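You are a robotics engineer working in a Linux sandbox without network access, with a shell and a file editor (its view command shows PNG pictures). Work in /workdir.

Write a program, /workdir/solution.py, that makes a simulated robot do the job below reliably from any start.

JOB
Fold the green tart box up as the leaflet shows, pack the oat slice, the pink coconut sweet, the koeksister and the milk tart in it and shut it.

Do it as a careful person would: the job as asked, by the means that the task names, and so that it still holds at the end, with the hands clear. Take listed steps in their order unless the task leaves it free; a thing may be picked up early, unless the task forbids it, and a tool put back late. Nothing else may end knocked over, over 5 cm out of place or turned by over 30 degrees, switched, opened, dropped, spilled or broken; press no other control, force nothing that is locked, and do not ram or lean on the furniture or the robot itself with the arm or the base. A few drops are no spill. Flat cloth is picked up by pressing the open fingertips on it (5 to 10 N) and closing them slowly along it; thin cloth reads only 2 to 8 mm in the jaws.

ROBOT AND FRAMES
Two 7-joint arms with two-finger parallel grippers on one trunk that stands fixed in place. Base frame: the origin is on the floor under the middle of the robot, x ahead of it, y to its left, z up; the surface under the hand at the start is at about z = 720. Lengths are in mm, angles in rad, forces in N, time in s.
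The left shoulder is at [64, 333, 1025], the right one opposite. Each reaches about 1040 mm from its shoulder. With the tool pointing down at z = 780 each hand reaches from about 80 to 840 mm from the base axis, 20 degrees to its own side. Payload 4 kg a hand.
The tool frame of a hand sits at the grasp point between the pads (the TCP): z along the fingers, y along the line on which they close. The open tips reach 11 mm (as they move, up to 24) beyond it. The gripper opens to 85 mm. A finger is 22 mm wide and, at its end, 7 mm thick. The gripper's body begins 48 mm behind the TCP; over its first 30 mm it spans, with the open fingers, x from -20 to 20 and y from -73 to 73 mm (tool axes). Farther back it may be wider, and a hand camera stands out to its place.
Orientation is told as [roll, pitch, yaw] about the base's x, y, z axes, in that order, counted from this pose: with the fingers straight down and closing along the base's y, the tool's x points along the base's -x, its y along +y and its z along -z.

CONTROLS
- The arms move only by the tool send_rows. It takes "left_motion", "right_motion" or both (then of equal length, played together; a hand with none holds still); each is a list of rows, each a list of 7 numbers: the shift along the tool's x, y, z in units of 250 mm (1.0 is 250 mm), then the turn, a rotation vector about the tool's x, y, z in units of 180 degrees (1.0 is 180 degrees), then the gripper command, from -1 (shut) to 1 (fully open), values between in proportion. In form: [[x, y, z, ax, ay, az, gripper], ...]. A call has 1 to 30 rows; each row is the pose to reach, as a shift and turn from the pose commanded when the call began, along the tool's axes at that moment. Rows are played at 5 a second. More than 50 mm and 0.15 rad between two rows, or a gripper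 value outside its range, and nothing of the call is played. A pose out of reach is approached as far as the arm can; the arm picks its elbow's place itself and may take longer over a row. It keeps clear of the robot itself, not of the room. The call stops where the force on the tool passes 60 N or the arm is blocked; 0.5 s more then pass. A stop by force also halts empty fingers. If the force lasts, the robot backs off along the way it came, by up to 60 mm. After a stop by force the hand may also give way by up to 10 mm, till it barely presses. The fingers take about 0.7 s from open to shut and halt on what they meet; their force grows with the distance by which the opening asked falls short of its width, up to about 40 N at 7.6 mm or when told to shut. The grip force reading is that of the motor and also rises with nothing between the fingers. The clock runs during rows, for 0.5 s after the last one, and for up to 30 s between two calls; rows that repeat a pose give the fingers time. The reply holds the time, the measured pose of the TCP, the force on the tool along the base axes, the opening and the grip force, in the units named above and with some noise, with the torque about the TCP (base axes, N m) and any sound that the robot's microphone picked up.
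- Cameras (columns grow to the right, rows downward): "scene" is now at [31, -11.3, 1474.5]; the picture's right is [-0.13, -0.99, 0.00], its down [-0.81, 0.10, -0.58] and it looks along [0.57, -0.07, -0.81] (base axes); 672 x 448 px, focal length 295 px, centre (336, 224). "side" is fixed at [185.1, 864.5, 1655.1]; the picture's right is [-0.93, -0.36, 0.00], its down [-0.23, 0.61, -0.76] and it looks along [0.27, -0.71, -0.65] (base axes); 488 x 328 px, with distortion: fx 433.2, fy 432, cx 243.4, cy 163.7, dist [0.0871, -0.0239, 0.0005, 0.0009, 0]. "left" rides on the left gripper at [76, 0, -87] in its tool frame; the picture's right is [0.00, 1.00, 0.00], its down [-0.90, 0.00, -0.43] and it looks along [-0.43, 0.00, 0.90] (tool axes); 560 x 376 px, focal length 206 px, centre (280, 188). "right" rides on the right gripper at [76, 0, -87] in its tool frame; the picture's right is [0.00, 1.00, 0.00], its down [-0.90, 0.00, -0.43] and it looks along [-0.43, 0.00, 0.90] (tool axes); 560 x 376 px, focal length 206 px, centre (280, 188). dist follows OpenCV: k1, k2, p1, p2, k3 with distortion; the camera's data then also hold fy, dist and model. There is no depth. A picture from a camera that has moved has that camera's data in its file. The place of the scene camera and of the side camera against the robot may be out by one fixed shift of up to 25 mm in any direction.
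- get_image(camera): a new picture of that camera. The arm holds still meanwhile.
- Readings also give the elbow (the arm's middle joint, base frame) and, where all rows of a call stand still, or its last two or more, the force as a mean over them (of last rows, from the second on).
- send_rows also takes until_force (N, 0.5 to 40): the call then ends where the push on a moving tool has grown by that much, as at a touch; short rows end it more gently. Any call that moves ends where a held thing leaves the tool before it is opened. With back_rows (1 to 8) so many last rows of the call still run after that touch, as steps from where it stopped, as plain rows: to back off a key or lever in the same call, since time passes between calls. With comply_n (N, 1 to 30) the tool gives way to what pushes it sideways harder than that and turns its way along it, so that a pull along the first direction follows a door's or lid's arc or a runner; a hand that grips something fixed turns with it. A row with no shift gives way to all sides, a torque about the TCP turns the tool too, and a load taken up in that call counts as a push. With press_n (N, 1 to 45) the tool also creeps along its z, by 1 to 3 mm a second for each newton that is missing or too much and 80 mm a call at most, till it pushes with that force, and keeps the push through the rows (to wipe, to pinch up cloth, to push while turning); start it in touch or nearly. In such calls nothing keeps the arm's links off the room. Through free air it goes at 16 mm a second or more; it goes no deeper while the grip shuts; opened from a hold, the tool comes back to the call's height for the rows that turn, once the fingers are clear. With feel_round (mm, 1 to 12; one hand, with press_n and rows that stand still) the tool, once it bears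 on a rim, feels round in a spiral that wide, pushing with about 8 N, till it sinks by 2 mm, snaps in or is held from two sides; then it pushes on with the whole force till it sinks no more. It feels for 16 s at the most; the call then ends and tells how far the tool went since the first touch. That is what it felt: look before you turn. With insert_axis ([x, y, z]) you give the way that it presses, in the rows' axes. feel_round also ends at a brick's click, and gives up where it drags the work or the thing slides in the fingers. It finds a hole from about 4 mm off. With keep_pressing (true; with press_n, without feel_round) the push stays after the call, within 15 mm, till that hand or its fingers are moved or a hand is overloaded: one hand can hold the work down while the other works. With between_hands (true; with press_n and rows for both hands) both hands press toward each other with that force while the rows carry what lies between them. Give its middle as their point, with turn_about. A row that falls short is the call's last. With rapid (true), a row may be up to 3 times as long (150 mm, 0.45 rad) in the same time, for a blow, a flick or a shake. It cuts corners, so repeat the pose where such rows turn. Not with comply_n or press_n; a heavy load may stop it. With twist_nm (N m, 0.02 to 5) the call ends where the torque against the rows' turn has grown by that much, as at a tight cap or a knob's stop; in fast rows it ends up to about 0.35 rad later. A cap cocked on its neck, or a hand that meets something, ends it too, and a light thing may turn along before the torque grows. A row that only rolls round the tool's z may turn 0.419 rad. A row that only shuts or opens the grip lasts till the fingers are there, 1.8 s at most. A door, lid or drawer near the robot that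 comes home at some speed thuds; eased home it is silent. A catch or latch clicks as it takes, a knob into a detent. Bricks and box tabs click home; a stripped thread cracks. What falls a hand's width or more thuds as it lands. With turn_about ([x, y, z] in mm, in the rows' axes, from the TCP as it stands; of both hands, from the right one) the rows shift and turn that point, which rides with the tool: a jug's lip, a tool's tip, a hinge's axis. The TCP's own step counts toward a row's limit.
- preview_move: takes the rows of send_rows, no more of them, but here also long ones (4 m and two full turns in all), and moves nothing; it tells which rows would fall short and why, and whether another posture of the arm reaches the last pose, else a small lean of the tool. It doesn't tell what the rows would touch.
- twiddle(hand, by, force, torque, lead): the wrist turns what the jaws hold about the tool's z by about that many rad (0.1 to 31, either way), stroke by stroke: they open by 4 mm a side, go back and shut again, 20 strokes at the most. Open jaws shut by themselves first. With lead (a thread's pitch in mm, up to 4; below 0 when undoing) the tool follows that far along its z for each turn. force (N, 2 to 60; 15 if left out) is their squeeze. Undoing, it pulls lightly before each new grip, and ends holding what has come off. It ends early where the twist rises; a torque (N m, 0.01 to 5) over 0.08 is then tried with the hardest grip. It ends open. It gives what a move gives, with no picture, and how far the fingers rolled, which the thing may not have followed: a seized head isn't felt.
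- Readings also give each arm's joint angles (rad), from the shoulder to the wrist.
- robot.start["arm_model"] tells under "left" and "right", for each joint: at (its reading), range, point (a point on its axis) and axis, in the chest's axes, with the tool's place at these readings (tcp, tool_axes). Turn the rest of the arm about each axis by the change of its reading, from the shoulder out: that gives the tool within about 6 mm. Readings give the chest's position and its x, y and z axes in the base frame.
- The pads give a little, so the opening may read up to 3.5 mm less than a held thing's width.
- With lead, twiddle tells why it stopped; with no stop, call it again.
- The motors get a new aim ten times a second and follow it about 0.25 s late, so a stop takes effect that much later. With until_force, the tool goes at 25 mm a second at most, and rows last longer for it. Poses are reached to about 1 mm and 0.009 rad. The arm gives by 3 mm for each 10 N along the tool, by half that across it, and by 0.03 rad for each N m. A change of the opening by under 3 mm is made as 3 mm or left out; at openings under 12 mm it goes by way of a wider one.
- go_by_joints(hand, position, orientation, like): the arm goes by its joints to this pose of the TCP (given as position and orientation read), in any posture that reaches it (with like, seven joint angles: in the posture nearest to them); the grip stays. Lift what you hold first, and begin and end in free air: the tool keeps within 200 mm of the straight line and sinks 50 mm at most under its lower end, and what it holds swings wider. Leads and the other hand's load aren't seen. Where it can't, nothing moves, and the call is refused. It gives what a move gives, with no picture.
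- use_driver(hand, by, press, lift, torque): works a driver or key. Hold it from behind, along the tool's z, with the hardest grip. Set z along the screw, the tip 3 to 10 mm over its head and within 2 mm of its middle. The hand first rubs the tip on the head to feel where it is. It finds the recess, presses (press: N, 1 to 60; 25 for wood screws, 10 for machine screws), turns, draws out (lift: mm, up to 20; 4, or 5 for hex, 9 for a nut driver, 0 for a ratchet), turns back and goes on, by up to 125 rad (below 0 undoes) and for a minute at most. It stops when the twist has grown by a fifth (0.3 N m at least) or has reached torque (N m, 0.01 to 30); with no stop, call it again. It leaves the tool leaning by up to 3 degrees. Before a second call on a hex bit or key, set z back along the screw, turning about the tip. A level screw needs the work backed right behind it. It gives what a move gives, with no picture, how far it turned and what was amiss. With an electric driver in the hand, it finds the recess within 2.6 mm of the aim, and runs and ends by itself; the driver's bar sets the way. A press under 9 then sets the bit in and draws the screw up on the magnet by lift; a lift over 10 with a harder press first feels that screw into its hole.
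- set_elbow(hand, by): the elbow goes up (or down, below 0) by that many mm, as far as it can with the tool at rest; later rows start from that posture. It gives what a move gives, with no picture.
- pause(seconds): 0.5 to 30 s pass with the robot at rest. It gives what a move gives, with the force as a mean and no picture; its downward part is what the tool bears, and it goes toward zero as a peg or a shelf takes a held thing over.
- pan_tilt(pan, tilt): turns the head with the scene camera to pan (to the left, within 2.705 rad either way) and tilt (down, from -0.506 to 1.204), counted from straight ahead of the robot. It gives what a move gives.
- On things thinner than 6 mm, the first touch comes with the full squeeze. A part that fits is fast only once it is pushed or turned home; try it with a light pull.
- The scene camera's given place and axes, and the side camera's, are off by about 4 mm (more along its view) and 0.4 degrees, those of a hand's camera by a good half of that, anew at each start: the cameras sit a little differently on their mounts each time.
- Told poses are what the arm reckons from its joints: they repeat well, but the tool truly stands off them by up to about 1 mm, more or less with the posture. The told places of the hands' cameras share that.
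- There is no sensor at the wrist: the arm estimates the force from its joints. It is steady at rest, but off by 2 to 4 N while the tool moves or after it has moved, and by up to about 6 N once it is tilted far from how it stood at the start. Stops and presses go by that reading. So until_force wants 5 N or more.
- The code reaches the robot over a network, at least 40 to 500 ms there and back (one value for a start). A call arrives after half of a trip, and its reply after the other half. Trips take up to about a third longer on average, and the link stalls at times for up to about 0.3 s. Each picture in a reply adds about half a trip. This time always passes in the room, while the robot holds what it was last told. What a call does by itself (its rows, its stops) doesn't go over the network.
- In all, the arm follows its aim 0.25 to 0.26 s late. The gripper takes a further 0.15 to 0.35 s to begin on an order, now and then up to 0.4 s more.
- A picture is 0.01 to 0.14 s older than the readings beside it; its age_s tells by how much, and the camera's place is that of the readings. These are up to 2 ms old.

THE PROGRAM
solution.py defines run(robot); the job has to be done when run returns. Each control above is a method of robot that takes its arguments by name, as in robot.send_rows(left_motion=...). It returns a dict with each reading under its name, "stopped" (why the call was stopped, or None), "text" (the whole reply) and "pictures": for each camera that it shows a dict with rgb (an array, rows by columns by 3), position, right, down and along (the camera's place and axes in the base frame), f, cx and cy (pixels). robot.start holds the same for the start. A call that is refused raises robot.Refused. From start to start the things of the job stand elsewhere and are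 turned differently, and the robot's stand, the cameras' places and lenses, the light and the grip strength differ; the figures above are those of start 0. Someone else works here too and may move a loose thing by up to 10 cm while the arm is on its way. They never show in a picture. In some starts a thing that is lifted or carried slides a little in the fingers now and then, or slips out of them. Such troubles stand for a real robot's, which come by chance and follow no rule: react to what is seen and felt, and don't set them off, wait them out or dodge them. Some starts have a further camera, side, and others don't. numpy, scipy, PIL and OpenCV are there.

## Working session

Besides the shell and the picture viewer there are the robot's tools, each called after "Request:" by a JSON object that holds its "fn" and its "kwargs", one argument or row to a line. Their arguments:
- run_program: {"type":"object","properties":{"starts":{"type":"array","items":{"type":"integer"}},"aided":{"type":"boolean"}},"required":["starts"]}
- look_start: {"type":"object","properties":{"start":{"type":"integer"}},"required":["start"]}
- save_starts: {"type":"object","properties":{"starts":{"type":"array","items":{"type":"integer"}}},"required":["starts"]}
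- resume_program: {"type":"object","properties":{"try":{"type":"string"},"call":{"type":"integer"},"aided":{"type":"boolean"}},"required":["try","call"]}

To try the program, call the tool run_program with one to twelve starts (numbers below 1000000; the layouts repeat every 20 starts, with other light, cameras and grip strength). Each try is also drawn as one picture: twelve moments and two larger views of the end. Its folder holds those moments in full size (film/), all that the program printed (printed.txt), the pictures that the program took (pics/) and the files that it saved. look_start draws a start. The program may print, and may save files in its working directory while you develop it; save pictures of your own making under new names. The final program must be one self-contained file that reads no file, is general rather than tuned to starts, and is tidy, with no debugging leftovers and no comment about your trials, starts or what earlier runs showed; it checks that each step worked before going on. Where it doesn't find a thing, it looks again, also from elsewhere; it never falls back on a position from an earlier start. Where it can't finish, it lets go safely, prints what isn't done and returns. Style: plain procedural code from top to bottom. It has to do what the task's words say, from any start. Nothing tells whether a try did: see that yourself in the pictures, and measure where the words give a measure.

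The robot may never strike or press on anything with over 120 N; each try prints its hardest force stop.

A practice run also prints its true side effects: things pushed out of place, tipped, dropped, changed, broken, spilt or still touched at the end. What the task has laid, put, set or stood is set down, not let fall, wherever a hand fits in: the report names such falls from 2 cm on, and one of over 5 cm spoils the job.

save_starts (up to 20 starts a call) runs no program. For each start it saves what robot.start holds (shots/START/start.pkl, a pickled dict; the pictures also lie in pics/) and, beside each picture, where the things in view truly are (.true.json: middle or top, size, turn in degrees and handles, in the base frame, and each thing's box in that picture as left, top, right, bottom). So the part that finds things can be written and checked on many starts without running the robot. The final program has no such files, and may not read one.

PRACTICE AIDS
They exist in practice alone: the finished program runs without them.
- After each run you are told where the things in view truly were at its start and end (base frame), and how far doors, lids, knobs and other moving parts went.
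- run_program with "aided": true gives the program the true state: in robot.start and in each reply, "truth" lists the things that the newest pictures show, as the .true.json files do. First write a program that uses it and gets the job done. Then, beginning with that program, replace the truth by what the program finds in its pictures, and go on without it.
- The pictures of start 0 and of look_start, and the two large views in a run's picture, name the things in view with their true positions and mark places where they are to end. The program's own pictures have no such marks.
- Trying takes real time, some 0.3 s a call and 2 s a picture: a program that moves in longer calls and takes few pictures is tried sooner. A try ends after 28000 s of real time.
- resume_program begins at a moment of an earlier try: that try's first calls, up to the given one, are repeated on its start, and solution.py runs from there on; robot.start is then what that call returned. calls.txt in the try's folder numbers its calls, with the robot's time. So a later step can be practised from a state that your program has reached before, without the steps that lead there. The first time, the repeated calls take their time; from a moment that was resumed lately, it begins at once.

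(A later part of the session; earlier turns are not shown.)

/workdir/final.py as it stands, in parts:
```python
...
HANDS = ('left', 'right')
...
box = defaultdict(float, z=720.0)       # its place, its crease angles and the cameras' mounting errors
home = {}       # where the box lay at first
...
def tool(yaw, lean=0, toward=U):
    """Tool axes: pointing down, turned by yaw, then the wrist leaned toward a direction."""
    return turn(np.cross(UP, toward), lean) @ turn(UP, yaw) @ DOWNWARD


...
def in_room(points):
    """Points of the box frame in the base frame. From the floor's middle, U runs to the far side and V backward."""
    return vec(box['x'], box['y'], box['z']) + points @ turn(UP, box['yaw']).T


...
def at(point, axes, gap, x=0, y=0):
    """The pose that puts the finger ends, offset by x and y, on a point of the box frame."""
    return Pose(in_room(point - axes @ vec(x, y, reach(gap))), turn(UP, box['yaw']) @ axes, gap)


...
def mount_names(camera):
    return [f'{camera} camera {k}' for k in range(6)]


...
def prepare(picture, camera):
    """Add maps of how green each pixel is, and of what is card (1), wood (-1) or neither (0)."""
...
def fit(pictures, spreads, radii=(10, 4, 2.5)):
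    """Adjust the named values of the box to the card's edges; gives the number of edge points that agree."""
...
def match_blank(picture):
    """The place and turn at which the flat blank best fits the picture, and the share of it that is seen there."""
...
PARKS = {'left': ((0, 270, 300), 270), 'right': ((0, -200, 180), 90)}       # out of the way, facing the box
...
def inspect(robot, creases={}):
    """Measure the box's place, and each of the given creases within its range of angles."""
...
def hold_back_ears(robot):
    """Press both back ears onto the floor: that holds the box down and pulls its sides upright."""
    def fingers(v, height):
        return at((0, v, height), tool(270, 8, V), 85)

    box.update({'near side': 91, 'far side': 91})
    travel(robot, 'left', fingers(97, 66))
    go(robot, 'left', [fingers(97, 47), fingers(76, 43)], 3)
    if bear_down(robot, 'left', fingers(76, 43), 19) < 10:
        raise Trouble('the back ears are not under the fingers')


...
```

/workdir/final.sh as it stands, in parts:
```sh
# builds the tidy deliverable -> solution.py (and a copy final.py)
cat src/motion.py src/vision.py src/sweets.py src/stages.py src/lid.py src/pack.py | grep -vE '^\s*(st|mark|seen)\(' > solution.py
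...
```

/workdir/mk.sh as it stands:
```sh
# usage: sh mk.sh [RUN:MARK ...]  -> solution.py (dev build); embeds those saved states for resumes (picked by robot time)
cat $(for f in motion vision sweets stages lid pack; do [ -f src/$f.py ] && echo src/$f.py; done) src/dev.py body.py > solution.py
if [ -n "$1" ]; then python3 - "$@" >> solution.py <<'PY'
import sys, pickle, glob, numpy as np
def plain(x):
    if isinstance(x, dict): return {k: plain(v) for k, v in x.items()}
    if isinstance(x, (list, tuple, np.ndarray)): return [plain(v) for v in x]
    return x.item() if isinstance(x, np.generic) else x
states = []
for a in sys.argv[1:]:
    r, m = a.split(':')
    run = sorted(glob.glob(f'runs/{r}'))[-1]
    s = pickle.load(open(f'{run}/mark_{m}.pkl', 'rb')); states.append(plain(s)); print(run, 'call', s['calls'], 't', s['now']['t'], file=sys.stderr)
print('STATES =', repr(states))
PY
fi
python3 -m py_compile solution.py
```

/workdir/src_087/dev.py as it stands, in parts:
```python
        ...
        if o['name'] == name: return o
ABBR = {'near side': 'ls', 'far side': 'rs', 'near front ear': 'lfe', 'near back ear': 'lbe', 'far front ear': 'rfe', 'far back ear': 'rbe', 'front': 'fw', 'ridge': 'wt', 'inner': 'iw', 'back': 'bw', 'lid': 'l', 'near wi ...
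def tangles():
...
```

View /workdir/v/m.png

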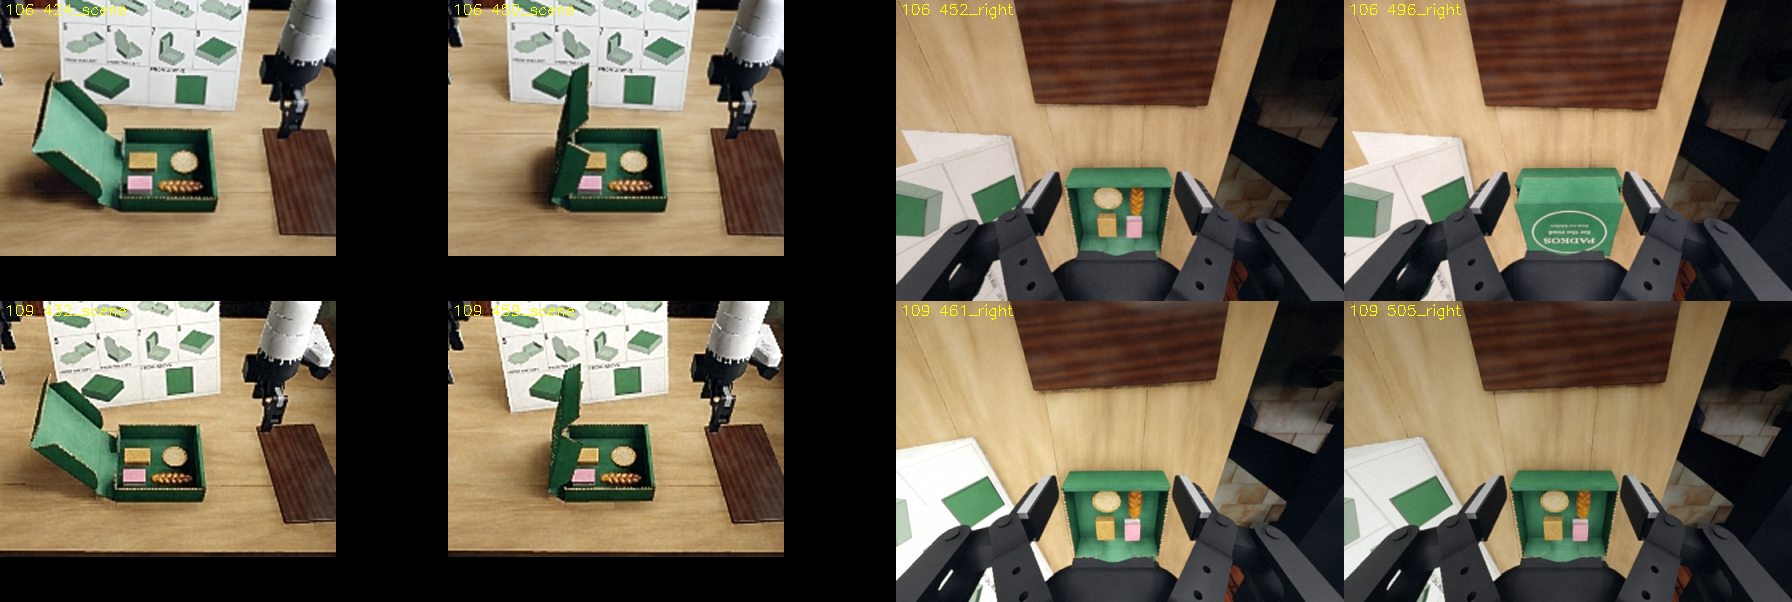

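```bash
cd /workdir && : > body.py && sh mk.sh && grep -c "^STATES" solution.py
```

```text
0
```

Request:
{"fn": "run_program", "kwargs": {
  "starts": [106,109,103],
  "aided": true
}}

```text
start 106: the program ran to its end; ended at 1050 s after 408 calls; force stops 0; side effects: none; picture: runs/088_start106/film.png
truly, at the start (base frame, mm): green tart box middle [600.0, -29.0, 721.0], turned 0.0 degrees; oat slice middle [556.0, -327.0, 739.0], turned -96.0 degrees; green tart box inside top [600.0, -27.0, 723.0], turned 0.0 degrees; pink coconut sweet middle [490.0, -326.0, 740.0], turned -84.0 degrees; koeksister middle [620.0, -328.0, 740.0], turned -87.0 degrees; milk tart middle [690.0, -330.0, 740.0], turned -91.0 degrees; cake board middle [592.0, -328.0, 725.0], turned -91.0 degrees; green tart box inner wall middle [600.0, -208.0, 721.0], turned to 0.0 degrees (shut 90.0, open 0.0); green tart box wall top middle [600.0, -180.0, 721.0], turned to -0.0 degrees (shut 90.0, open 0.0); green tart box left side middle [483.0, -29.0, 721.0], turned to 0.0 degrees (shut 90.0, open 0.0); green tart box left front ear middle [483.0, -151.0, 721.0], turned to -0.0 degrees (shut 90.0, open 0.0); green tart box left back ear middle [483.0, 93.0, 721.0], turned to 0.0 degrees (shut 90.0, open 0.0); green tart box front wall middle [600.0, -151.0, 721.0], turned to -0.0 degrees (shut 90.0, open 0.0); green tart box left lid wing middle [493.0, 214.0, 721.0], turned to 0.0 degrees (shut 90.0, open 0.0); green tart box back wall middle [600.0, 93.0, 721.0], turned to -0.0 degrees (shut 90.0, open 0.0); green tart box right front ear middle [717.0, -151.0, 721.0], turned to -0.0 degrees (shut 90.0, open 0.0)
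truly, at the end (base frame, mm): green tart box middle [598.0, -37.0, 721.0], turned 0.0 degrees; oat slice middle [627.0, 15.0, 732.0], turned -90.0 degrees; green tart box inside top [598.0, -35.0, 723.0], turned 0.0 degrees; pink coconut sweet middle [566.0, 20.0, 733.0], turned -90.0 degrees; koeksister middle [562.0, -64.0, 733.0], turned -91.0 degrees; milk tart middle [621.0, -76.0, 733.0], turned -92.0 degrees; green tart box wall top middle [598.0, -130.0, 773.0], turned to 90.2 degrees (shut 90.0, open 0.0); green tart box front wall middle [598.0, -134.0, 747.0], turned to 89.4 degrees (shut 90.0, open 0.0); green tart box lid flap middle [598.0, -122.0, 751.0], turned to 87.1 degrees (shut 90.0, open 0.0); green tart box inner wall middle [598.0, -126.0, 747.0], turned to 89.1 degrees (shut 90.0, open 0.0); green tart box right front ear middle [660.0, -131.0, 747.0], turned to 89.6 degrees (shut 90.0, open 0.0); green tart box left front ear middle [536.0, -130.0, 747.0], turned to 89.6 degrees (shut 90.0, open 0.0); cake board middle [592.0, -328.0, 725.0], turned -91.0 degrees; green tart box lid middle [598.0, -30.0, 772.0], turned to 92.5 degrees (shut 90.0, open 0.0); green tart box right lid wing middle [685.0, -34.0, 752.0], turned to 89.7 degrees (shut 90.0, open 0.0); green tart box left lid wing middle [511.0, -32.0, 752.0], turned to 89.1 degrees (shut 90.0, open 0.0)
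truly, parts that move: green tart box inner wall turns from 90 (shut) to 0 (open) degrees: 0 at the start, 0 to 131.9 on the way, 89.1 at the end; green tart box wall top turns from 90 (shut) to 0 (open) degrees: -0 at the start, -0.2 to 94.1 on the way, 90.2 at the end; green tart box left side turns from 90 (shut) to 0 (open) degrees: 0 at the start, 0 to 136.6 on the way, 90.5 at the end; green tart box left front ear turns from 90 (shut) to 0 (open) degrees: -0 at the start, -4.2 to 149.4 on the way, 89.6 at the end; green tart box left back ear turns from 90 (shut) to 0 (open) degrees: 0 at the start, -4.1 to 151 on the way, 89.5 at the end; green tart box front wall turns from 90 (shut) to 0 (open) degrees: -0 at the start, -0 to 90.7 on the way, 89.4 at the end; green tart box left lid wing turns from 90 (shut) to 0 (open) degrees: 0 at the start, -0.1 to 150.4 on the way, 89.1 at the end; green tart box back wall turns from 90 (shut) to 0 (open) degrees: -0 at the start, -0 to 90.5 on the way, 87.5 at the end
The box is folded, packed and shut.

start 109: the program ran to its end; ended at 1064 s after 407 calls; force stops 0; side effects: none; picture: runs/088_start109/film.png
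truly, at the start (base frame, mm): green tart box middle [600.0, -29.0, 721.0], turned 0.0 degrees; oat slice middle [562.0, -363.0, 739.0], turned -91.0 degrees; green tart box inside top [600.0, -27.0, 723.0], turned 0.0 degrees; pink coconut sweet middle [496.0, -368.0, 740.0], turned -79.0 degrees; koeksister middle [626.0, -358.0, 740.0], turned -82.0 degrees; milk tart middle [696.0, -353.0, 740.0], turned -86.0 degrees; cake board middle [598.0, -360.0, 725.0], turned -86.0 degrees; green tart box left side middle [483.0, -29.0, 721.0], turned to 0.0 degrees (shut 90.0, open 0.0); green tart box left back ear middle [483.0, 93.0, 721.0], turned to 0.0 degrees (shut 90.0, open 0.0); green tart box left front ear middle [483.0, -151.0, 721.0], turned to -0.0 degrees (shut 90.0, open 0.0); green tart box inner wall middle [600.0, -208.0, 721.0], turned to 0.0 degrees (shut 90.0, open 0.0); green tart box left lid wing middle [493.0, 214.0, 721.0], turned to 0.0 degrees (shut 90.0, open 0.0); green tart box back wall middle [600.0, 93.0, 721.0], turned to -0.0 degrees (shut 90.0, open 0.0); green tart box wall top middle [600.0, -180.0, 721.0], turned to -0.0 degrees (shut 90.0, open 0.0); green tart box front wall middle [600.0, -151.0, 721.0], turned to -0.0 degrees (shut 90.0, open 0.0); green tart box lid middle [600.0, 210.0, 721.0], turned to 0.0 degrees (shut 90.0, open 0.0)
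truly, at the end (base frame, mm): green tart box middle [599.0, -32.0, 721.0], turned 1.0 degrees; oat slice middle [627.0, 19.0, 732.0], turned -89.0 degrees; green tart box inside top [599.0, -30.0, 723.0], turned 1.0 degrees; pink coconut sweet middle [565.0, 23.0, 733.0], turned -89.0 degrees; koeksister middle [563.0, -61.0, 733.0], turned -89.0 degrees; milk tart middle [622.0, -69.0, 733.0], turned -85.0 degrees; green tart box wall top middle [600.0, -125.0, 773.0], turned to 85.2 degrees (shut 90.0, open 0.0); green tart box front wall middle [600.0, -128.0, 747.0], turned to 89.5 degrees (shut 90.0, open 0.0); green tart box lid flap middle [600.0, -117.0, 751.0], turned to 87.6 degrees (shut 90.0, open 0.0); green tart box inner wall middle [600.0, -121.0, 748.0], turned to 94.0 degrees (shut 90.0, open 0.0); green tart box right front ear middle [663.0, -124.0, 747.0], turned to 89.6 degrees (shut 90.0, open 0.0); green tart box left front ear middle [538.0, -126.0, 747.0], turned to 89.6 degrees (shut 90.0, open 0.0); cake board middle [598.0, -360.0, 725.0], turned -86.0 degrees; green tart box lid middle [599.0, -25.0, 772.0], turned to 92.1 degrees (shut 90.0, open 0.0); green tart box right lid wing middle [685.0, -27.0, 752.0], turned to 92.1 degrees (shut 90.0, open 0.0); green tart box left lid wing middle [512.0, -29.0, 752.0], turned to 92.0 degrees (shut 90.0, open 0.0)
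truly, parts that move: green tart box left side turns from 90 (shut) to 0 (open) degrees: 0 at the start, 0 to 138.3 on the way, 89.1 at the end; green tart box left back ear turns from 90 (shut) to 0 (open) degrees: 0 at the start, -7.6 to 150.4 on the way, 89.4 at the end; green tart box left front ear turns from 90 (shut) to 0 (open) degrees: -0 at the start, -7.7 to 150.9 on the way, 89.6 at the end; green tart box inner wall turns from 90 (shut) to 0 (open) degrees: 0 at the start, 0 to 128.5 on the way, 94 at the end; green tart box left lid wing turns from 90 (shut) to 0 (open) degrees: 0 at the start, 0 to 155.4 on the way, 92 at the end; green tart box back wall turns from 90 (shut) to 0 (open) degrees: -0 at the start, -0.1 to 90.5 on the way, 87.9 at the end; green tart box wall top turns from 90 (shut) to 0 (open) degrees: -0 at the start, -0.3 to 90.4 on the way, 85.2 at the end; green tart box front wall turns from 90 (shut) to 0 (open) degrees: -0 at the start, -0 to 90.6 on the way, 89.5 at the end
The box is folded, packed and shut.

start 103: the program ran to its end; ended at 927 s after 406 calls; force stops 0; side effects: none; picture: runs/088_start103/film.png
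truly, at the start (base frame, mm): green tart box middle [600.0, -29.0, 721.0], turned 0.0 degrees; oat slice middle [565.0, -355.0, 739.0], turned -98.0 degrees; green tart box inside top [600.0, -27.0, 723.0], turned 0.0 degrees; pink coconut sweet middle [499.0, -352.0, 740.0], turned -86.0 degrees; koeksister middle [629.0, -359.0, 740.0], turned -89.0 degrees; milk tart middle [699.0, -363.0, 740.0], turned -93.0 degrees; cake board middle [601.0, -357.0, 725.0], turned -93.0 degrees; green tart box left side middle [483.0, -29.0, 721.0], turned to 0.0 degrees (shut 90.0, open 0.0); green tart box left back ear middle [483.0, 93.0, 721.0], turned to 0.0 degrees (shut 90.0, open 0.0); green tart box left front ear middle [483.0, -151.0, 721.0], turned to -0.0 degrees (shut 90.0, open 0.0); green tart box back wall middle [600.0, 93.0, 721.0], turned to -0.0 degrees (shut 90.0, open 0.0); green tart box inner wall middle [600.0, -208.0, 721.0], turned to 0.0 degrees (shut 90.0, open 0.0); green tart box left lid wing middle [493.0, 214.0, 721.0], turned to 0.0 degrees (shut 90.0, open 0.0); green tart box front wall middle [600.0, -151.0, 721.0], turned to -0.0 degrees (shut 90.0, open 0.0); green tart box wall top middle [600.0, -180.0, 721.0], turned to -0.0 degrees (shut 90.0, open 0.0); green tart box lid middle [600.0, 210.0, 721.0], turned to 0.0 degrees (shut 90.0, open 0.0)
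truly, at the end (base frame, mm): green tart box middle [599.0, -34.0, 721.0], turned -1.0 degrees; oat slice middle [628.0, 16.0, 732.0], turned -91.0 degrees; green tart box inside top [599.0, -33.0, 723.0], turned -1.0 degrees; pink coconut sweet middle [567.0, 22.0, 733.0], turned -91.0 degrees; koeksister middle [562.0, -62.0, 733.0], turned -91.0 degrees; milk tart middle [621.0, -73.0, 733.0], turned -96.0 degrees; green tart box wall top middle [598.0, -128.0, 773.0], turned to 84.9 degrees (shut 90.0, open 0.0); green tart box front wall middle [598.0, -131.0, 747.0], turned to 89.5 degrees (shut 90.0, open 0.0); green tart box lid flap middle [598.0, -120.0, 753.0], turned to 87.5 degrees (shut 90.0, open 0.0); green tart box inner wall middle [598.0, -124.0, 748.0], turned to 94.2 degrees (shut 90.0, open 0.0); green tart box right front ear middle [661.0, -128.0, 747.0], turned to 89.6 degrees (shut 90.0, open 0.0); green tart box left front ear middle [536.0, -127.0, 747.0], turned to 89.6 degrees (shut 90.0, open 0.0); cake board middle [601.0, -357.0, 725.0], turned -93.0 degrees; green tart box lid middle [599.0, -27.0, 773.0], turned to 92.1 degrees (shut 90.0, open 0.0); green tart box left lid wing middle [513.0, -30.0, 753.0], turned to 91.4 degrees (shut 90.0, open 0.0); green tart box right lid wing middle [686.0, -32.0, 753.0], turned to 90.5 degrees (shut 90.0, open 0.0)
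truly, parts that move: green tart box left side turns from 90 (shut) to 0 (open) degrees: 0 at the start, 0 to 138.9 on the way, 90.8 at the end; green tart box left back ear turns from 90 (shut) to 0 (open) degrees: 0 at the start, -9 to 150.2 on the way, 89.5 at the end; green tart box left front ear turns from 90 (shut) to 0 (open) degrees: -0 at the start, -9 to 150.2 on the way, 89.6 at the end; green tart box back wall turns from 90 (shut) to 0 (open) degrees: -0 at the start, -0.2 to 90.5 on the way, 87.5 at the end; green tart box inner wall turns from 90 (shut) to 0 (open) degrees: 0 at the start, 0 to 133.2 on the way, 94.2 at the end; green tart box left lid wing turns from 90 (shut) to 0 (open) degrees: 0 at the start, 0 to 154.6 on the way, 91.4 at the end; green tart box front wall turns from 90 (shut) to 0 (open) degrees: -0 at the start, -0 to 90.7 on the way, 89.5 at the end; green tart box wall top turns from 90 (shut) to 0 (open) degrees: -0 at the start, -0.2 to 90.4 on the way, 84.9 at the end
#381 SUM shifted {'y': np.float64(-22.209624431901812)} l=14 lf=65 llw=92 rlw=91 B600,-30,0
The box is folded, packed and shut.
```

```bash
cd /workdir && for k in "seen" " 58 " backed tucked entered caught; do echo "-- $k"; for r in runs/088* runs/085* ; do echo -n "${r:10} "; awk '/== s11/{p=1} p' $r/log.txt | grep -m1 -- "$k" | sed -E 's/^#[0-9]+ [a-z0-9]+ //; s/ +/ /g' | cut -c1-110; done; done
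```

```text
-- seen
tart103 n312 599.8,-30.3,-0.9 (600,-30,0) bw 38(nan) l 18(14)
tart106 n316 599.5,-30.4,-0.1 (599,-30,0) bw 40(nan) l 16(14)
tart109 n298 600.8,-27.1,0.7 (600,-28,0) bw 43(nan) l 11(13)
tart41 n369 600.3,-29.2,0.2 (599,-30,0) bw 39(nan) l 16(14)
tart42 n302 599.9,-29.5,-0.1 (600,-30,0) bw 41(nan) l 13(13)
tart43 n310 600.5,-28.1,0.4 (600,-29,0) bw 40(nan) l 15(14)
tart44 n318 600.3,-27.3,0.3 (599,-28,0) bw 40(nan) l 15(14)
tart45 n323 601.3,-30.0,-0.4 (600,-30,0) bw 40(nan) l 16(14)
tart46 n309 599.0,-27.5,0.3 (600,-28,0) bw 41(nan) l 12(13)
tart47 n335 599.1,-28.2,0.2 (599,-28,0) bw 40(nan) l 16(14)
tart55 n293 598.4,-32.1,-0.1 (599,-31,0) bw 41(nan) l 15(14)
--  58 
tart103 | l -1,56,77 F-2,1,2 | r -0,-109,30 F-1,-4,-2 bw=90 l=59 lf=65 B600,-32,-1
tart106 | l -0,56,77 F1,5,2 | r 0,-109,30 F-2,-2,1 bw=90 l=60 lf=66 B599,-32,0
tart109 | l -0,55,77 F-0,1,2 | r 0,-109,31 F-0,-3,-3 bw=90 l=60 lf=67 B599,-28,1
tart41 | l -0,56,78 F1,2,1 | r -0,-109,31 F0,-3,2 bw=90 l=60 lf=66 B599,-30,0
tart42 | l 1,56,77 F1,1,3 | r -0,-109,30 F-0,-3,0 bw=90 l=59 lf=66 B600,-31,0
tart43 | l -0,56,77 F1,1,1 | r 0,-108,30 F4,-3,2 bw=90 l=61 lf=66 B600,-28,1
tart44 | l -0,56,78 F-2,1,1 | r 0,-109,30 F-2,-6,0 bw=90 l=59 lf=66 B598,-29,0
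tart45 | l 1,55,76 F0,3,2 | r 0,-109,30 F0,-5,-1 bw=90 l=61 lf=65 B600,-31,0
tart46 | l -0,55,77 F-0,2,5 | r -0,-109,30 F1,-4,2 bw=90 l=60 lf=66 B599,-29,0
tart47 | l 1,57,77 F0,2,1 | r -0,-108,29 F-1,-3,-1 bw=90 l=59 lf=66 B599,-29,0
tart55 | l -0,55,77 F0,3,3 | r -0,-109,30 F-1,-2,1 bw=90 l=59 lf=65 B599,-34,0
-- backed
tart103 | l -1,76,53 F1,0,1 w52.7 | r -0,-108,30 F-1,-2,-1 bw=90 l=74 lf=65 B600,-31,-1
tart106 | l -1,75,54 F1,4,0 w52.5 | r 0,-108,30 F-2,0,1 bw=90 l=73 lf=66 B599,-31,0
tart109 | l 0,75,54 F-0,2,2 w54.0 | r 0,-108,31 F-0,-1,-3 bw=90 l=73 lf=67 B599,-27,1
tart41 | l -0,74,54 F1,-1,3 w51.5 | r -1,-108,30 F0,-1,2 bw=90 l=73 lf=66 B599,-30,0
tart42 | l 0,76,53 F-1,0,2 w51.4 | r 0,-109,30 F0,-1,0 bw=90 l=73 lf=66 B600,-30,0
tart43 | l -0,76,53 F2,-0,1 w52.1 | r 0,-108,30 F1,-1,2 bw=90 l=74 lf=66 B600,-27,1
tart44 | l -0,76,54 F-1,-0,2 w51.3 | r -0,-108,30 F-2,-3,0 bw=90 l=73 lf=66 B598,-28,0
tart45 | l 0,75,53 F1,2,-0 w52.4 | r 0,-108,30 F0,-3,-1 bw=90 l=74 lf=65 B600,-30,0
tart46 | l -1,75,53 F0,1,2 w54.1 | r -0,-109,30 F1,-2,2 bw=90 l=72 lf=66 B599,-28,0
tart47 | l 1,76,53 F-1,0,0 w52.0 | r -0,-108,29 F-1,-0,-1 bw=90 l=73 lf=66 B599,-28,0
tart55 | l -0,75,54 F-0,3,1 w52.5 | r -1,-109,30 F-1,1,2 bw=90 l=72 lf=65 B599,-33,0
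-- tucked
tart103 | l -1,76,53 F1,3,0 w52.7 | r 1,-89,82 F1,-5,0 bw=86 l=79 lf=103 B600,-30,-1
tart106 | l -0,77,54 F1,5,1 w52.9 | r 1,-90,82 F-0,-5,2 bw=86 l=78 lf=103 B599,-31,0
tart109 | l 0,77,54 F-2,4,3 w51.3 | r 1,-90,82 F-0,-6,1 bw=86 l=78 lf=102 B599,-27,1
tart41 | l 0,77,53 F0,4,1 w51.5 | r 0,-89,83 F1,-6,2 bw=86 l=78 lf=103 B599,-30,0
tart42 | l 0,77,54 F-1,2,3 w52.2 | r -0,-89,82 F-1,-3,-0 bw=86 l=78 lf=104 B600,-30,0
tart43 | l 0,78,53 F2,2,0 w52.4 | r 1,-90,82 F-1,-4,3 bw=86 l=79 lf=100 B600,-27,1
tart44 | l 0,78,53 F-2,4,1 w51.6 | r 0,-89,82 F-4,-7,1 bw=86 l=78 lf=103 B598,-28,0
tart45 | l 0,77,53 F0,5,1 w52.8 | r 1,-90,82 F-0,-7,2 bw=86 l=79 lf=103 B600,-30,0
tart46 | l -0,77,53 F-1,4,4 w53.5 | r 0,-89,82 F0,-5,3 bw=86 l=78 lf=103 B600,-27,0
tart47 | l 1,77,53 F-1,2,1 w52.4 | r 0,-89,82 F0,-4,1 bw=86 l=78 lf=103 B599,-28,0
tart55 | l 0,76,53 F-0,4,2 w52.8 | r 0,-89,82 F-0,-5,1 bw=86 l=78 lf=104 B599,-33,0
-- entered
tart103 | l 0,76,48 F0,6,4 w50.7 | r 1,-92,57 F-1,-4,0 bw=87 l=86 lf=105 B600,-30,-1
tart106 | l 1,75,47 F1,10,2 w51.1 | r 1,-94,56 F0,-8,1 bw=87 l=86 lf=107 B599,-32,0
tart109 | l 1,76,47 F-1,7,5 w50.5 | r 1,-93,57 F-1,-5,0 bw=87 l=86 lf=106 B600,-28,1
tart41 | l 1,75,47 F2,6,3 w52.5 | r 1,-92,58 F-1,-5,3 bw=87 l=85 lf=107 B599,-30,0
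tart42 | l 1,76,47 F-1,6,5 w50.0 | r 0,-92,57 F-2,-4,1 bw=87 l=85 lf=107 B600,-30,0
tart43 | l 1,77,47 F1,3,3 w50.5 | r 1,-93,57 F0,-4,2 bw=87 l=86 lf=102 B600,-28,1
tart44 | l 1,76,47 F-2,6,4 w52.1 | r 1,-92,57 F-2,-5,2 bw=87 l=85 lf=106 B599,-28,0
tart45 | l 2,76,47 F0,8,3 w50.8 | r 1,-93,57 F-2,-6,2 bw=87 l=86 lf=104 B600,-30,0
tart46 | l 2,76,47 F-2,6,6 w50.2 | r 1,-92,58 F1,-5,3 bw=87 l=85 lf=108 B601,-28,0
tart47 | l 1,76,46 F0,4,2 w52.0 | r -0,-92,56 F1,-3,-0 bw=87 l=85 lf=105 B599,-28,0
tart55 | l 2,75,47 F-1,8,6 w50.9 | r 0,-92,57 F0,-3,0 bw=87 l=85 lf=108 B600,-33,0
-- caught
tart103 | l -1,72,46 F3,1,2 w50.3 | r 0,-66,105 F-1,0,0 bw=87 l=86 lf=91 llw=91 rlw=90 B599,-35,-1
tart106 | l 1,71,47 F2,5,2 w50.7 | r 0,-65,106 F0,0,1 bw=87 l=85 lf=91 llw=89 rlw=90 B598,-36,0
tart109 | l 1,72,47 F-0,3,4 w50.2 | r 0,-67,105 F-1,1,-1 bw=88 l=85 lf=92 rlw=92 B599,-31,1
tart41 | l -0,72,47 F1,1,3 w50.2 | r 0,-65,106 F0,-1,2 bw=87 l=86 lf=91 rlw=91 B598,-34,0
tart42 | l 1,73,47 F4,1,4 w49.6 | r 1,-66,106 F-1,0,-1 bw=88 l=84 lf=93 rlw=91 B600,-34,0
tart43 | l -0,72,46 F3,-3,3 w49.9 | r -0,-66,105 F1,-0,0 bw=87 l=86 lf=91 rlw=91 B599,-34,0
tart44 | l 0,73,46 F-0,1,1 w50.8 | r 0,-67,105 F-2,-2,-1 bw=87 l=86 lf=91 rlw=91 B597,-33,0
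tart45 | l 1,72,46 F1,3,2 w50.4 | r 0,-67,105 F0,-1,0 bw=88 l=85 lf=92 rlw=90 B599,-35,0
tart46 | l 1,71,47 F2,1,6 w49.5 | r 1,-65,105 F1,-2,2 bw=87 l=84 lf=92 llw=92 rlw=92 B599,-34,0
tart47 | l 0,72,46 F0,-0,0 w50.4 | r 0,-66,105 F-0,-1,0 bw=87 l=85 lf=91 rlw=91 B598,-34,0
tart55 | l 1,71,47 F0,4,1 w49.9 | r 0,-65,105 F-1,-2,1 bw=88 l=84 lf=92 llw=90 rlw=91 B599,-38,0
```

```bash
cd /workdir && python3 - <<'E'
def show(run):
    L=[l.split() for l in open(f'runs/{run}/calls.txt') if l[0].isdigit()]
    p=[i for i,l in enumerate(L) if l[3].startswith('pause') and float(l[1])-float(L[i-1][1])>9.9 and i>370]
    for i in p:
        j=max(k for k in range(i) if L[k][3].startswith('get_'))
        print(run,'#',L[j][0],' '.join(f"{float(L[k][1])-float(L[k-1][1]):.1f}" for k in range(j+1,i+2)))
import glob
for r in ['088_start106','088_start109','085_start46','085_start47','085_start55']+[f'087_start{k}' for k in range(100,110)]: show(r)
E
```

```text
088_start106 # 382 3.0 1.7 1.9 5.9 6.9 1.3 2.6 3.3 6.8 1.3 3.8 4.2 4.1 1.6 5.2 4.3 11.0 3.5
088_start109 # 382 3.2 1.7 1.9 5.8 6.9 1.3 2.8 3.3 6.9 1.3 4.6 4.3 4.0 5.2 4.3 10.9 3.6
085_start46 # 382 2.7 1.6 1.8 5.8 6.8 2.0 2.8 3.2 6.9 1.2 3.8 5.0 1.8 2.9 5.2 4.3 10.8 3.6
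085_start47 # 382 2.1 1.3 1.6 5.5 6.6 0.9 2.4 2.9 6.6 0.9 3.6 3.9 3.7 1.5 4.0 3.9 10.6 3.1
085_start55 # 382 2.1 1.5 1.6 5.7 6.6 1.1 2.4 3.1 6.6 1.1 3.6 4.2 3.9 0.8 5.1 4.0 10.7 3.2
087_start100 # 382 2.5 1.5 1.7 5.6 6.7 1.0 2.5 3.1 7.4 1.1 3.7 4.1 3.3 5.1 4.0 10.7 3.3
087_start101 # 381 2.2 1.4 1.6 5.6 6.7 1.0 2.3 3.0 7.2 1.0 3.7 4.0 3.2 5.0 4.0 10.6 3.3
087_start102 # 391 2.6 1.5 1.6 5.8 6.6 1.1 2.4 3.1 6.6 1.0 3.7 4.0 3.3 5.0 4.1 10.6 3.2
087_start103 # 464 2.0 2.1 1.6 5.7 6.6 1.0 2.3 3.0 7.2 1.0 3.6 4.0 3.1 5.0 4.0 10.5 4.0
087_start104 # 390 2.3 1.5 1.6 6.4 6.7 1.1 2.5 3.1 6.7 1.1 3.7 4.5 3.8 5.1 4.1 10.6 3.5
087_start105 # 391 3.5 1.5 1.8 5.7 5.8 2.7 3.2 6.8 1.1 3.8 4.1 3.4 1.6 4.3 4.2 10.7 3.3
087_start106 # 382 3.2 2.4 1.8 6.7 6.6 2.9 3.2 6.8 1.3 3.9 4.3 3.9 2.5 4.1 4.2 10.8 4.2
087_start106 # 426 2.4 1.6 2.0 5.4 4.5 2.8 3.3 6.8 1.3 3.8 4.3 3.4 5.3 4.2 10.9 3.4
087_start107 # 381 2.9 1.5 1.8 6.5 6.8 1.2 2.5 3.3 6.8 1.2 3.9 4.2 3.9 5.1 4.2 10.7 4.1
087_start108 # 381 2.1 1.5 1.7 5.7 6.8 1.1 2.5 3.1 7.3 1.1 3.6 4.1 3.3 5.1 4.1 10.7 3.3
087_start109 # 391 3.1 1.7 1.9 5.9 6.9 1.3 2.8 3.3 7.4 1.3 3.9 4.2 3.5 2.5 4.1 4.3 10.8 3.5
087_start109 # 436 2.5 1.7 1.9 5.4 4.5 2.9 3.3 7.7 1.3 4.0 4.3 4.0 5.2 4.3 10.9 3.6
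087_start109 # 479 2.9 1.7 1.8 5.7 4.6 3.1 3.3 6.9 1.3 4.0 4.3 3.5 5.3 4.3 10.9 3.4
```

```bash
cd /workdir && cat runs/087_start106/pics/426_right.json | head -c 700; echo; ls runs/087_start106/pics | grep png | head -14 | tr '\n' ' '; cat > recon.py <<'E'
"""Rebuild the box estimate of an unlogged run offline: python3 recon.py RUN PICNUM(scene) CALL STEP"""
import sys, json, glob, pickle, numpy as np, cv2
exec(open('final.py').read())
run_, n, call, step = sys.argv[1], int(sys.argv[2]), int(sys.argv[3]), int(sys.argv[4])
def load(f):
    j = json.load(open(f[:-4] + '.json')); cam = f.split('_')[-1][:-4]
    j = j.get('camera', j) if isinstance(j.get('camera'), dict) else j
    p = {k: (np.array(v) if isinstance(v, list) else v) for k, v in j.items()}
    p['rgb'] = cv2.imread(f)[:, :, ::-1]
    return prepare(p, cam)
files = [f for f in sorted(glob.glob(f'runs/{run_}/pics/*.png')) if not f.split('/')[-1].startswith('000')]
first = files[:7]; print([f.split('/')[-1] for f in first])
scene, pictures = load(first[0]), [load(f) for f in first[1:]]
share, x, y, yaw = match_blank(scene); box.update(x=x, y=y, yaw=yaw)
place = dict(x=30, y=30, yaw=5)
fit(pictures, place, (30, 16, 8))
mounts = {name: spread for hand in HANDS for name, spread in zip(mount_names(hand), [0.6] * 3 + [0.05] * 3)}
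print(fit(pictures, place | mounts, (8, 4, 2.5)))
fit([scene], dict(zip(mount_names('scene'), [12] * 3 + [0.15] * 3)), (14, 6, 2.5))
home.update({name: box[name] for name in place}); print(home)
box.update({'near side': 91, 'far side': 91, 'front': 90, 'ridge': 90, 'inner': 90, 'back': 40, 'lid': 14, 'near wing': 91, 'far wing': 91, 'flap': 65})
box.update({f'{s} {e} ear': 85 for s in ('near', 'far') for e in ('front', 'back')})
def look(robot, camera):
    k = n + ('scene', 'left', 'right').index(camera)
    return load(f'runs/{run_}/pics/{k:03d}_{camera}.png')
for _ in range(2):
    inspect(None, {'back': range(0, 70, 8), 'lid': range(0, 61, 6)})
    print({k: round(float(box[k]), 1) for k in ('x', 'y', 'yaw', 'back', 'lid')})
t = float([l.split()[1] for l in open(f'runs/{run_}/calls.txt') if l.split()[0] == str(call)][0])
aims = {h: tuple(at(PARKS[h][0], tool(PARKS[h][1]), 85)) for h in HANDS}
pickle.dump(dict(step=step, calls=call, aim=aims, box=dict(box), home=dict(home), heard=['click'], now=dict(t=t)), open(f'runs/{run_}/mark_s{step}.pkl', 'wb'))
E
python3 recon.py 087_start106 424 382 11; python3 recon.py 087_start109 432 391 11
```

```text
{"position": [597.5, -303.8, 997.4], "right": [-1.0, 0.0054, 0.0053], "down": [0.0072, 0.9006, 0.4346], "along": [-0.0025, 0.4346, -0.9006], "f": 205.7, "cx": 280.0, "cy": 188.0, "age_s": 0.053}
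000_left.png 000_right.png 000_scene.png 000_side.png 006_scene.png 008_left.png 012_left.png 015_left.png 020_right.png 024_right.png 027_right.png 037_scene.png 038_left.png 039_right.png ['006_scene.png', '008_left.png', '012_left.png', '015_left.png', '020_right.png', '024_right.png', '027_right.png']
1083
{'x': np.float64(599.7073193335622), 'y': np.float64(-30.142239451486407), 'yaw': np.float64(-0.40399235876851697)}
{'x': 599.1, 'y': -31.2, 'yaw': -0.3, 'back': 41.2, 'lid': 15.5}
{'x': 599.1, 'y': -31.2, 'yaw': -0.4, 'back': 43.2, 'lid': 13.1}
['006_scene.png', '008_left.png', '012_left.png', '015_left.png', '020_right.png', '024_right.png', '027_right.png']
1101
{'x': np.float64(600.7558759810719), 'y': np.float64(-28.857743452029474), 'yaw': np.float64(0.24115895134403978)}
{'x': 600.8, 'y': -28.1, 'yaw': 0.7, 'back': 41.5, 'lid': 13.2}
{'x': 600.9, 'y': -28.1, 'yaw': 0.8, 'back': 41.4, 'lid': 13.3}
```

```bash
cd /workdir; wc -l src/*.py dev.py; cat mk.sh final.sh
```

```text
RUN 075-078: koek grip 25.6 (one call, L24 stop) breaks it; split plain rows did not. Never tighten much.
RUN 079 (8 starts, style A steps): koek lifts 8/8 at 27.3; L stop = dent (narrower after); 1/8 broken after 5 grips. tart lifts at 53.6 8/8, not at 54.5
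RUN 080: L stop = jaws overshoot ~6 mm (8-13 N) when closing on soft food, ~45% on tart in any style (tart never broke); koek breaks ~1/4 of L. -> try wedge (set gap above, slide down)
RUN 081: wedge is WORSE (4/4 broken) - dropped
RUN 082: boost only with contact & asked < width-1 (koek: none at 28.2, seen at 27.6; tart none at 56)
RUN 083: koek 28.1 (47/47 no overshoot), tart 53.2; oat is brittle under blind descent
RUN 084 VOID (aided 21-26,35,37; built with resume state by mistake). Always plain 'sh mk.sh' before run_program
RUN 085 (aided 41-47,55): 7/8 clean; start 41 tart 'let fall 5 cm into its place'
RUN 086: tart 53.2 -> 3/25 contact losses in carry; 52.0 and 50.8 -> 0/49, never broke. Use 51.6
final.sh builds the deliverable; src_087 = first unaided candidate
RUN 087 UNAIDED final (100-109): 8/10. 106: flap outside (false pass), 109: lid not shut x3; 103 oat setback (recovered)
   85 src/dev.py
  158 src/lid.py
  169 src/motion.py
  270 src/pack.py
  355 src/stages.py
   71 src/sweets.py
  171 src/vision.py
 1279 total
# usage: sh mk.sh [RUN:MARK ...]  -> solution.py (dev build); embeds those saved states for resumes (picked by robot time)
cat $(for f in motion vision sweets stages lid pack; do [ -f src/$f.py ] && echo src/$f.py; done) src/dev.py body.py > solution.py
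if [ -n "$1" ]; then python3 - "$@" >> solution.py <<'PY'
import sys, pickle, glob, numpy as np
def plain(x):
    if isinstance(x, dict): return {k: plain(v) for k, v in x.items()}
    if isinstance(x, (list, tuple, np.ndarray)): return [plain(v) for v in x]
    return x.item() if isinstance(x, np.generic) else x
states = []
for a in sys.argv[1:]:
    r, m = a.split(':')
    run = sorted(glob.glob(f'runs/{r}'))[-1]
    s = pickle.load(open(f'{run}/mark_{m}.pkl', 'rb')); states.append(plain(s)); print(run, 'call', s['calls'], 't', s['now']['t'], file=sys.stderr)
print('STATES =', repr(states))
PY
fi
python3 -m py_compile solution.py
# builds the tidy deliverable -> solution.py (and a copy final.py)
cat src/motion.py src/vision.py src/sweets.py src/stages.py src/lid.py src/pack.py | grep -vE '^\s*(st|mark|seen)\(' > solution.py
python3 -m py_compile solution.py && cp solution.py final.pywc: dev.py: No such file or directory
```

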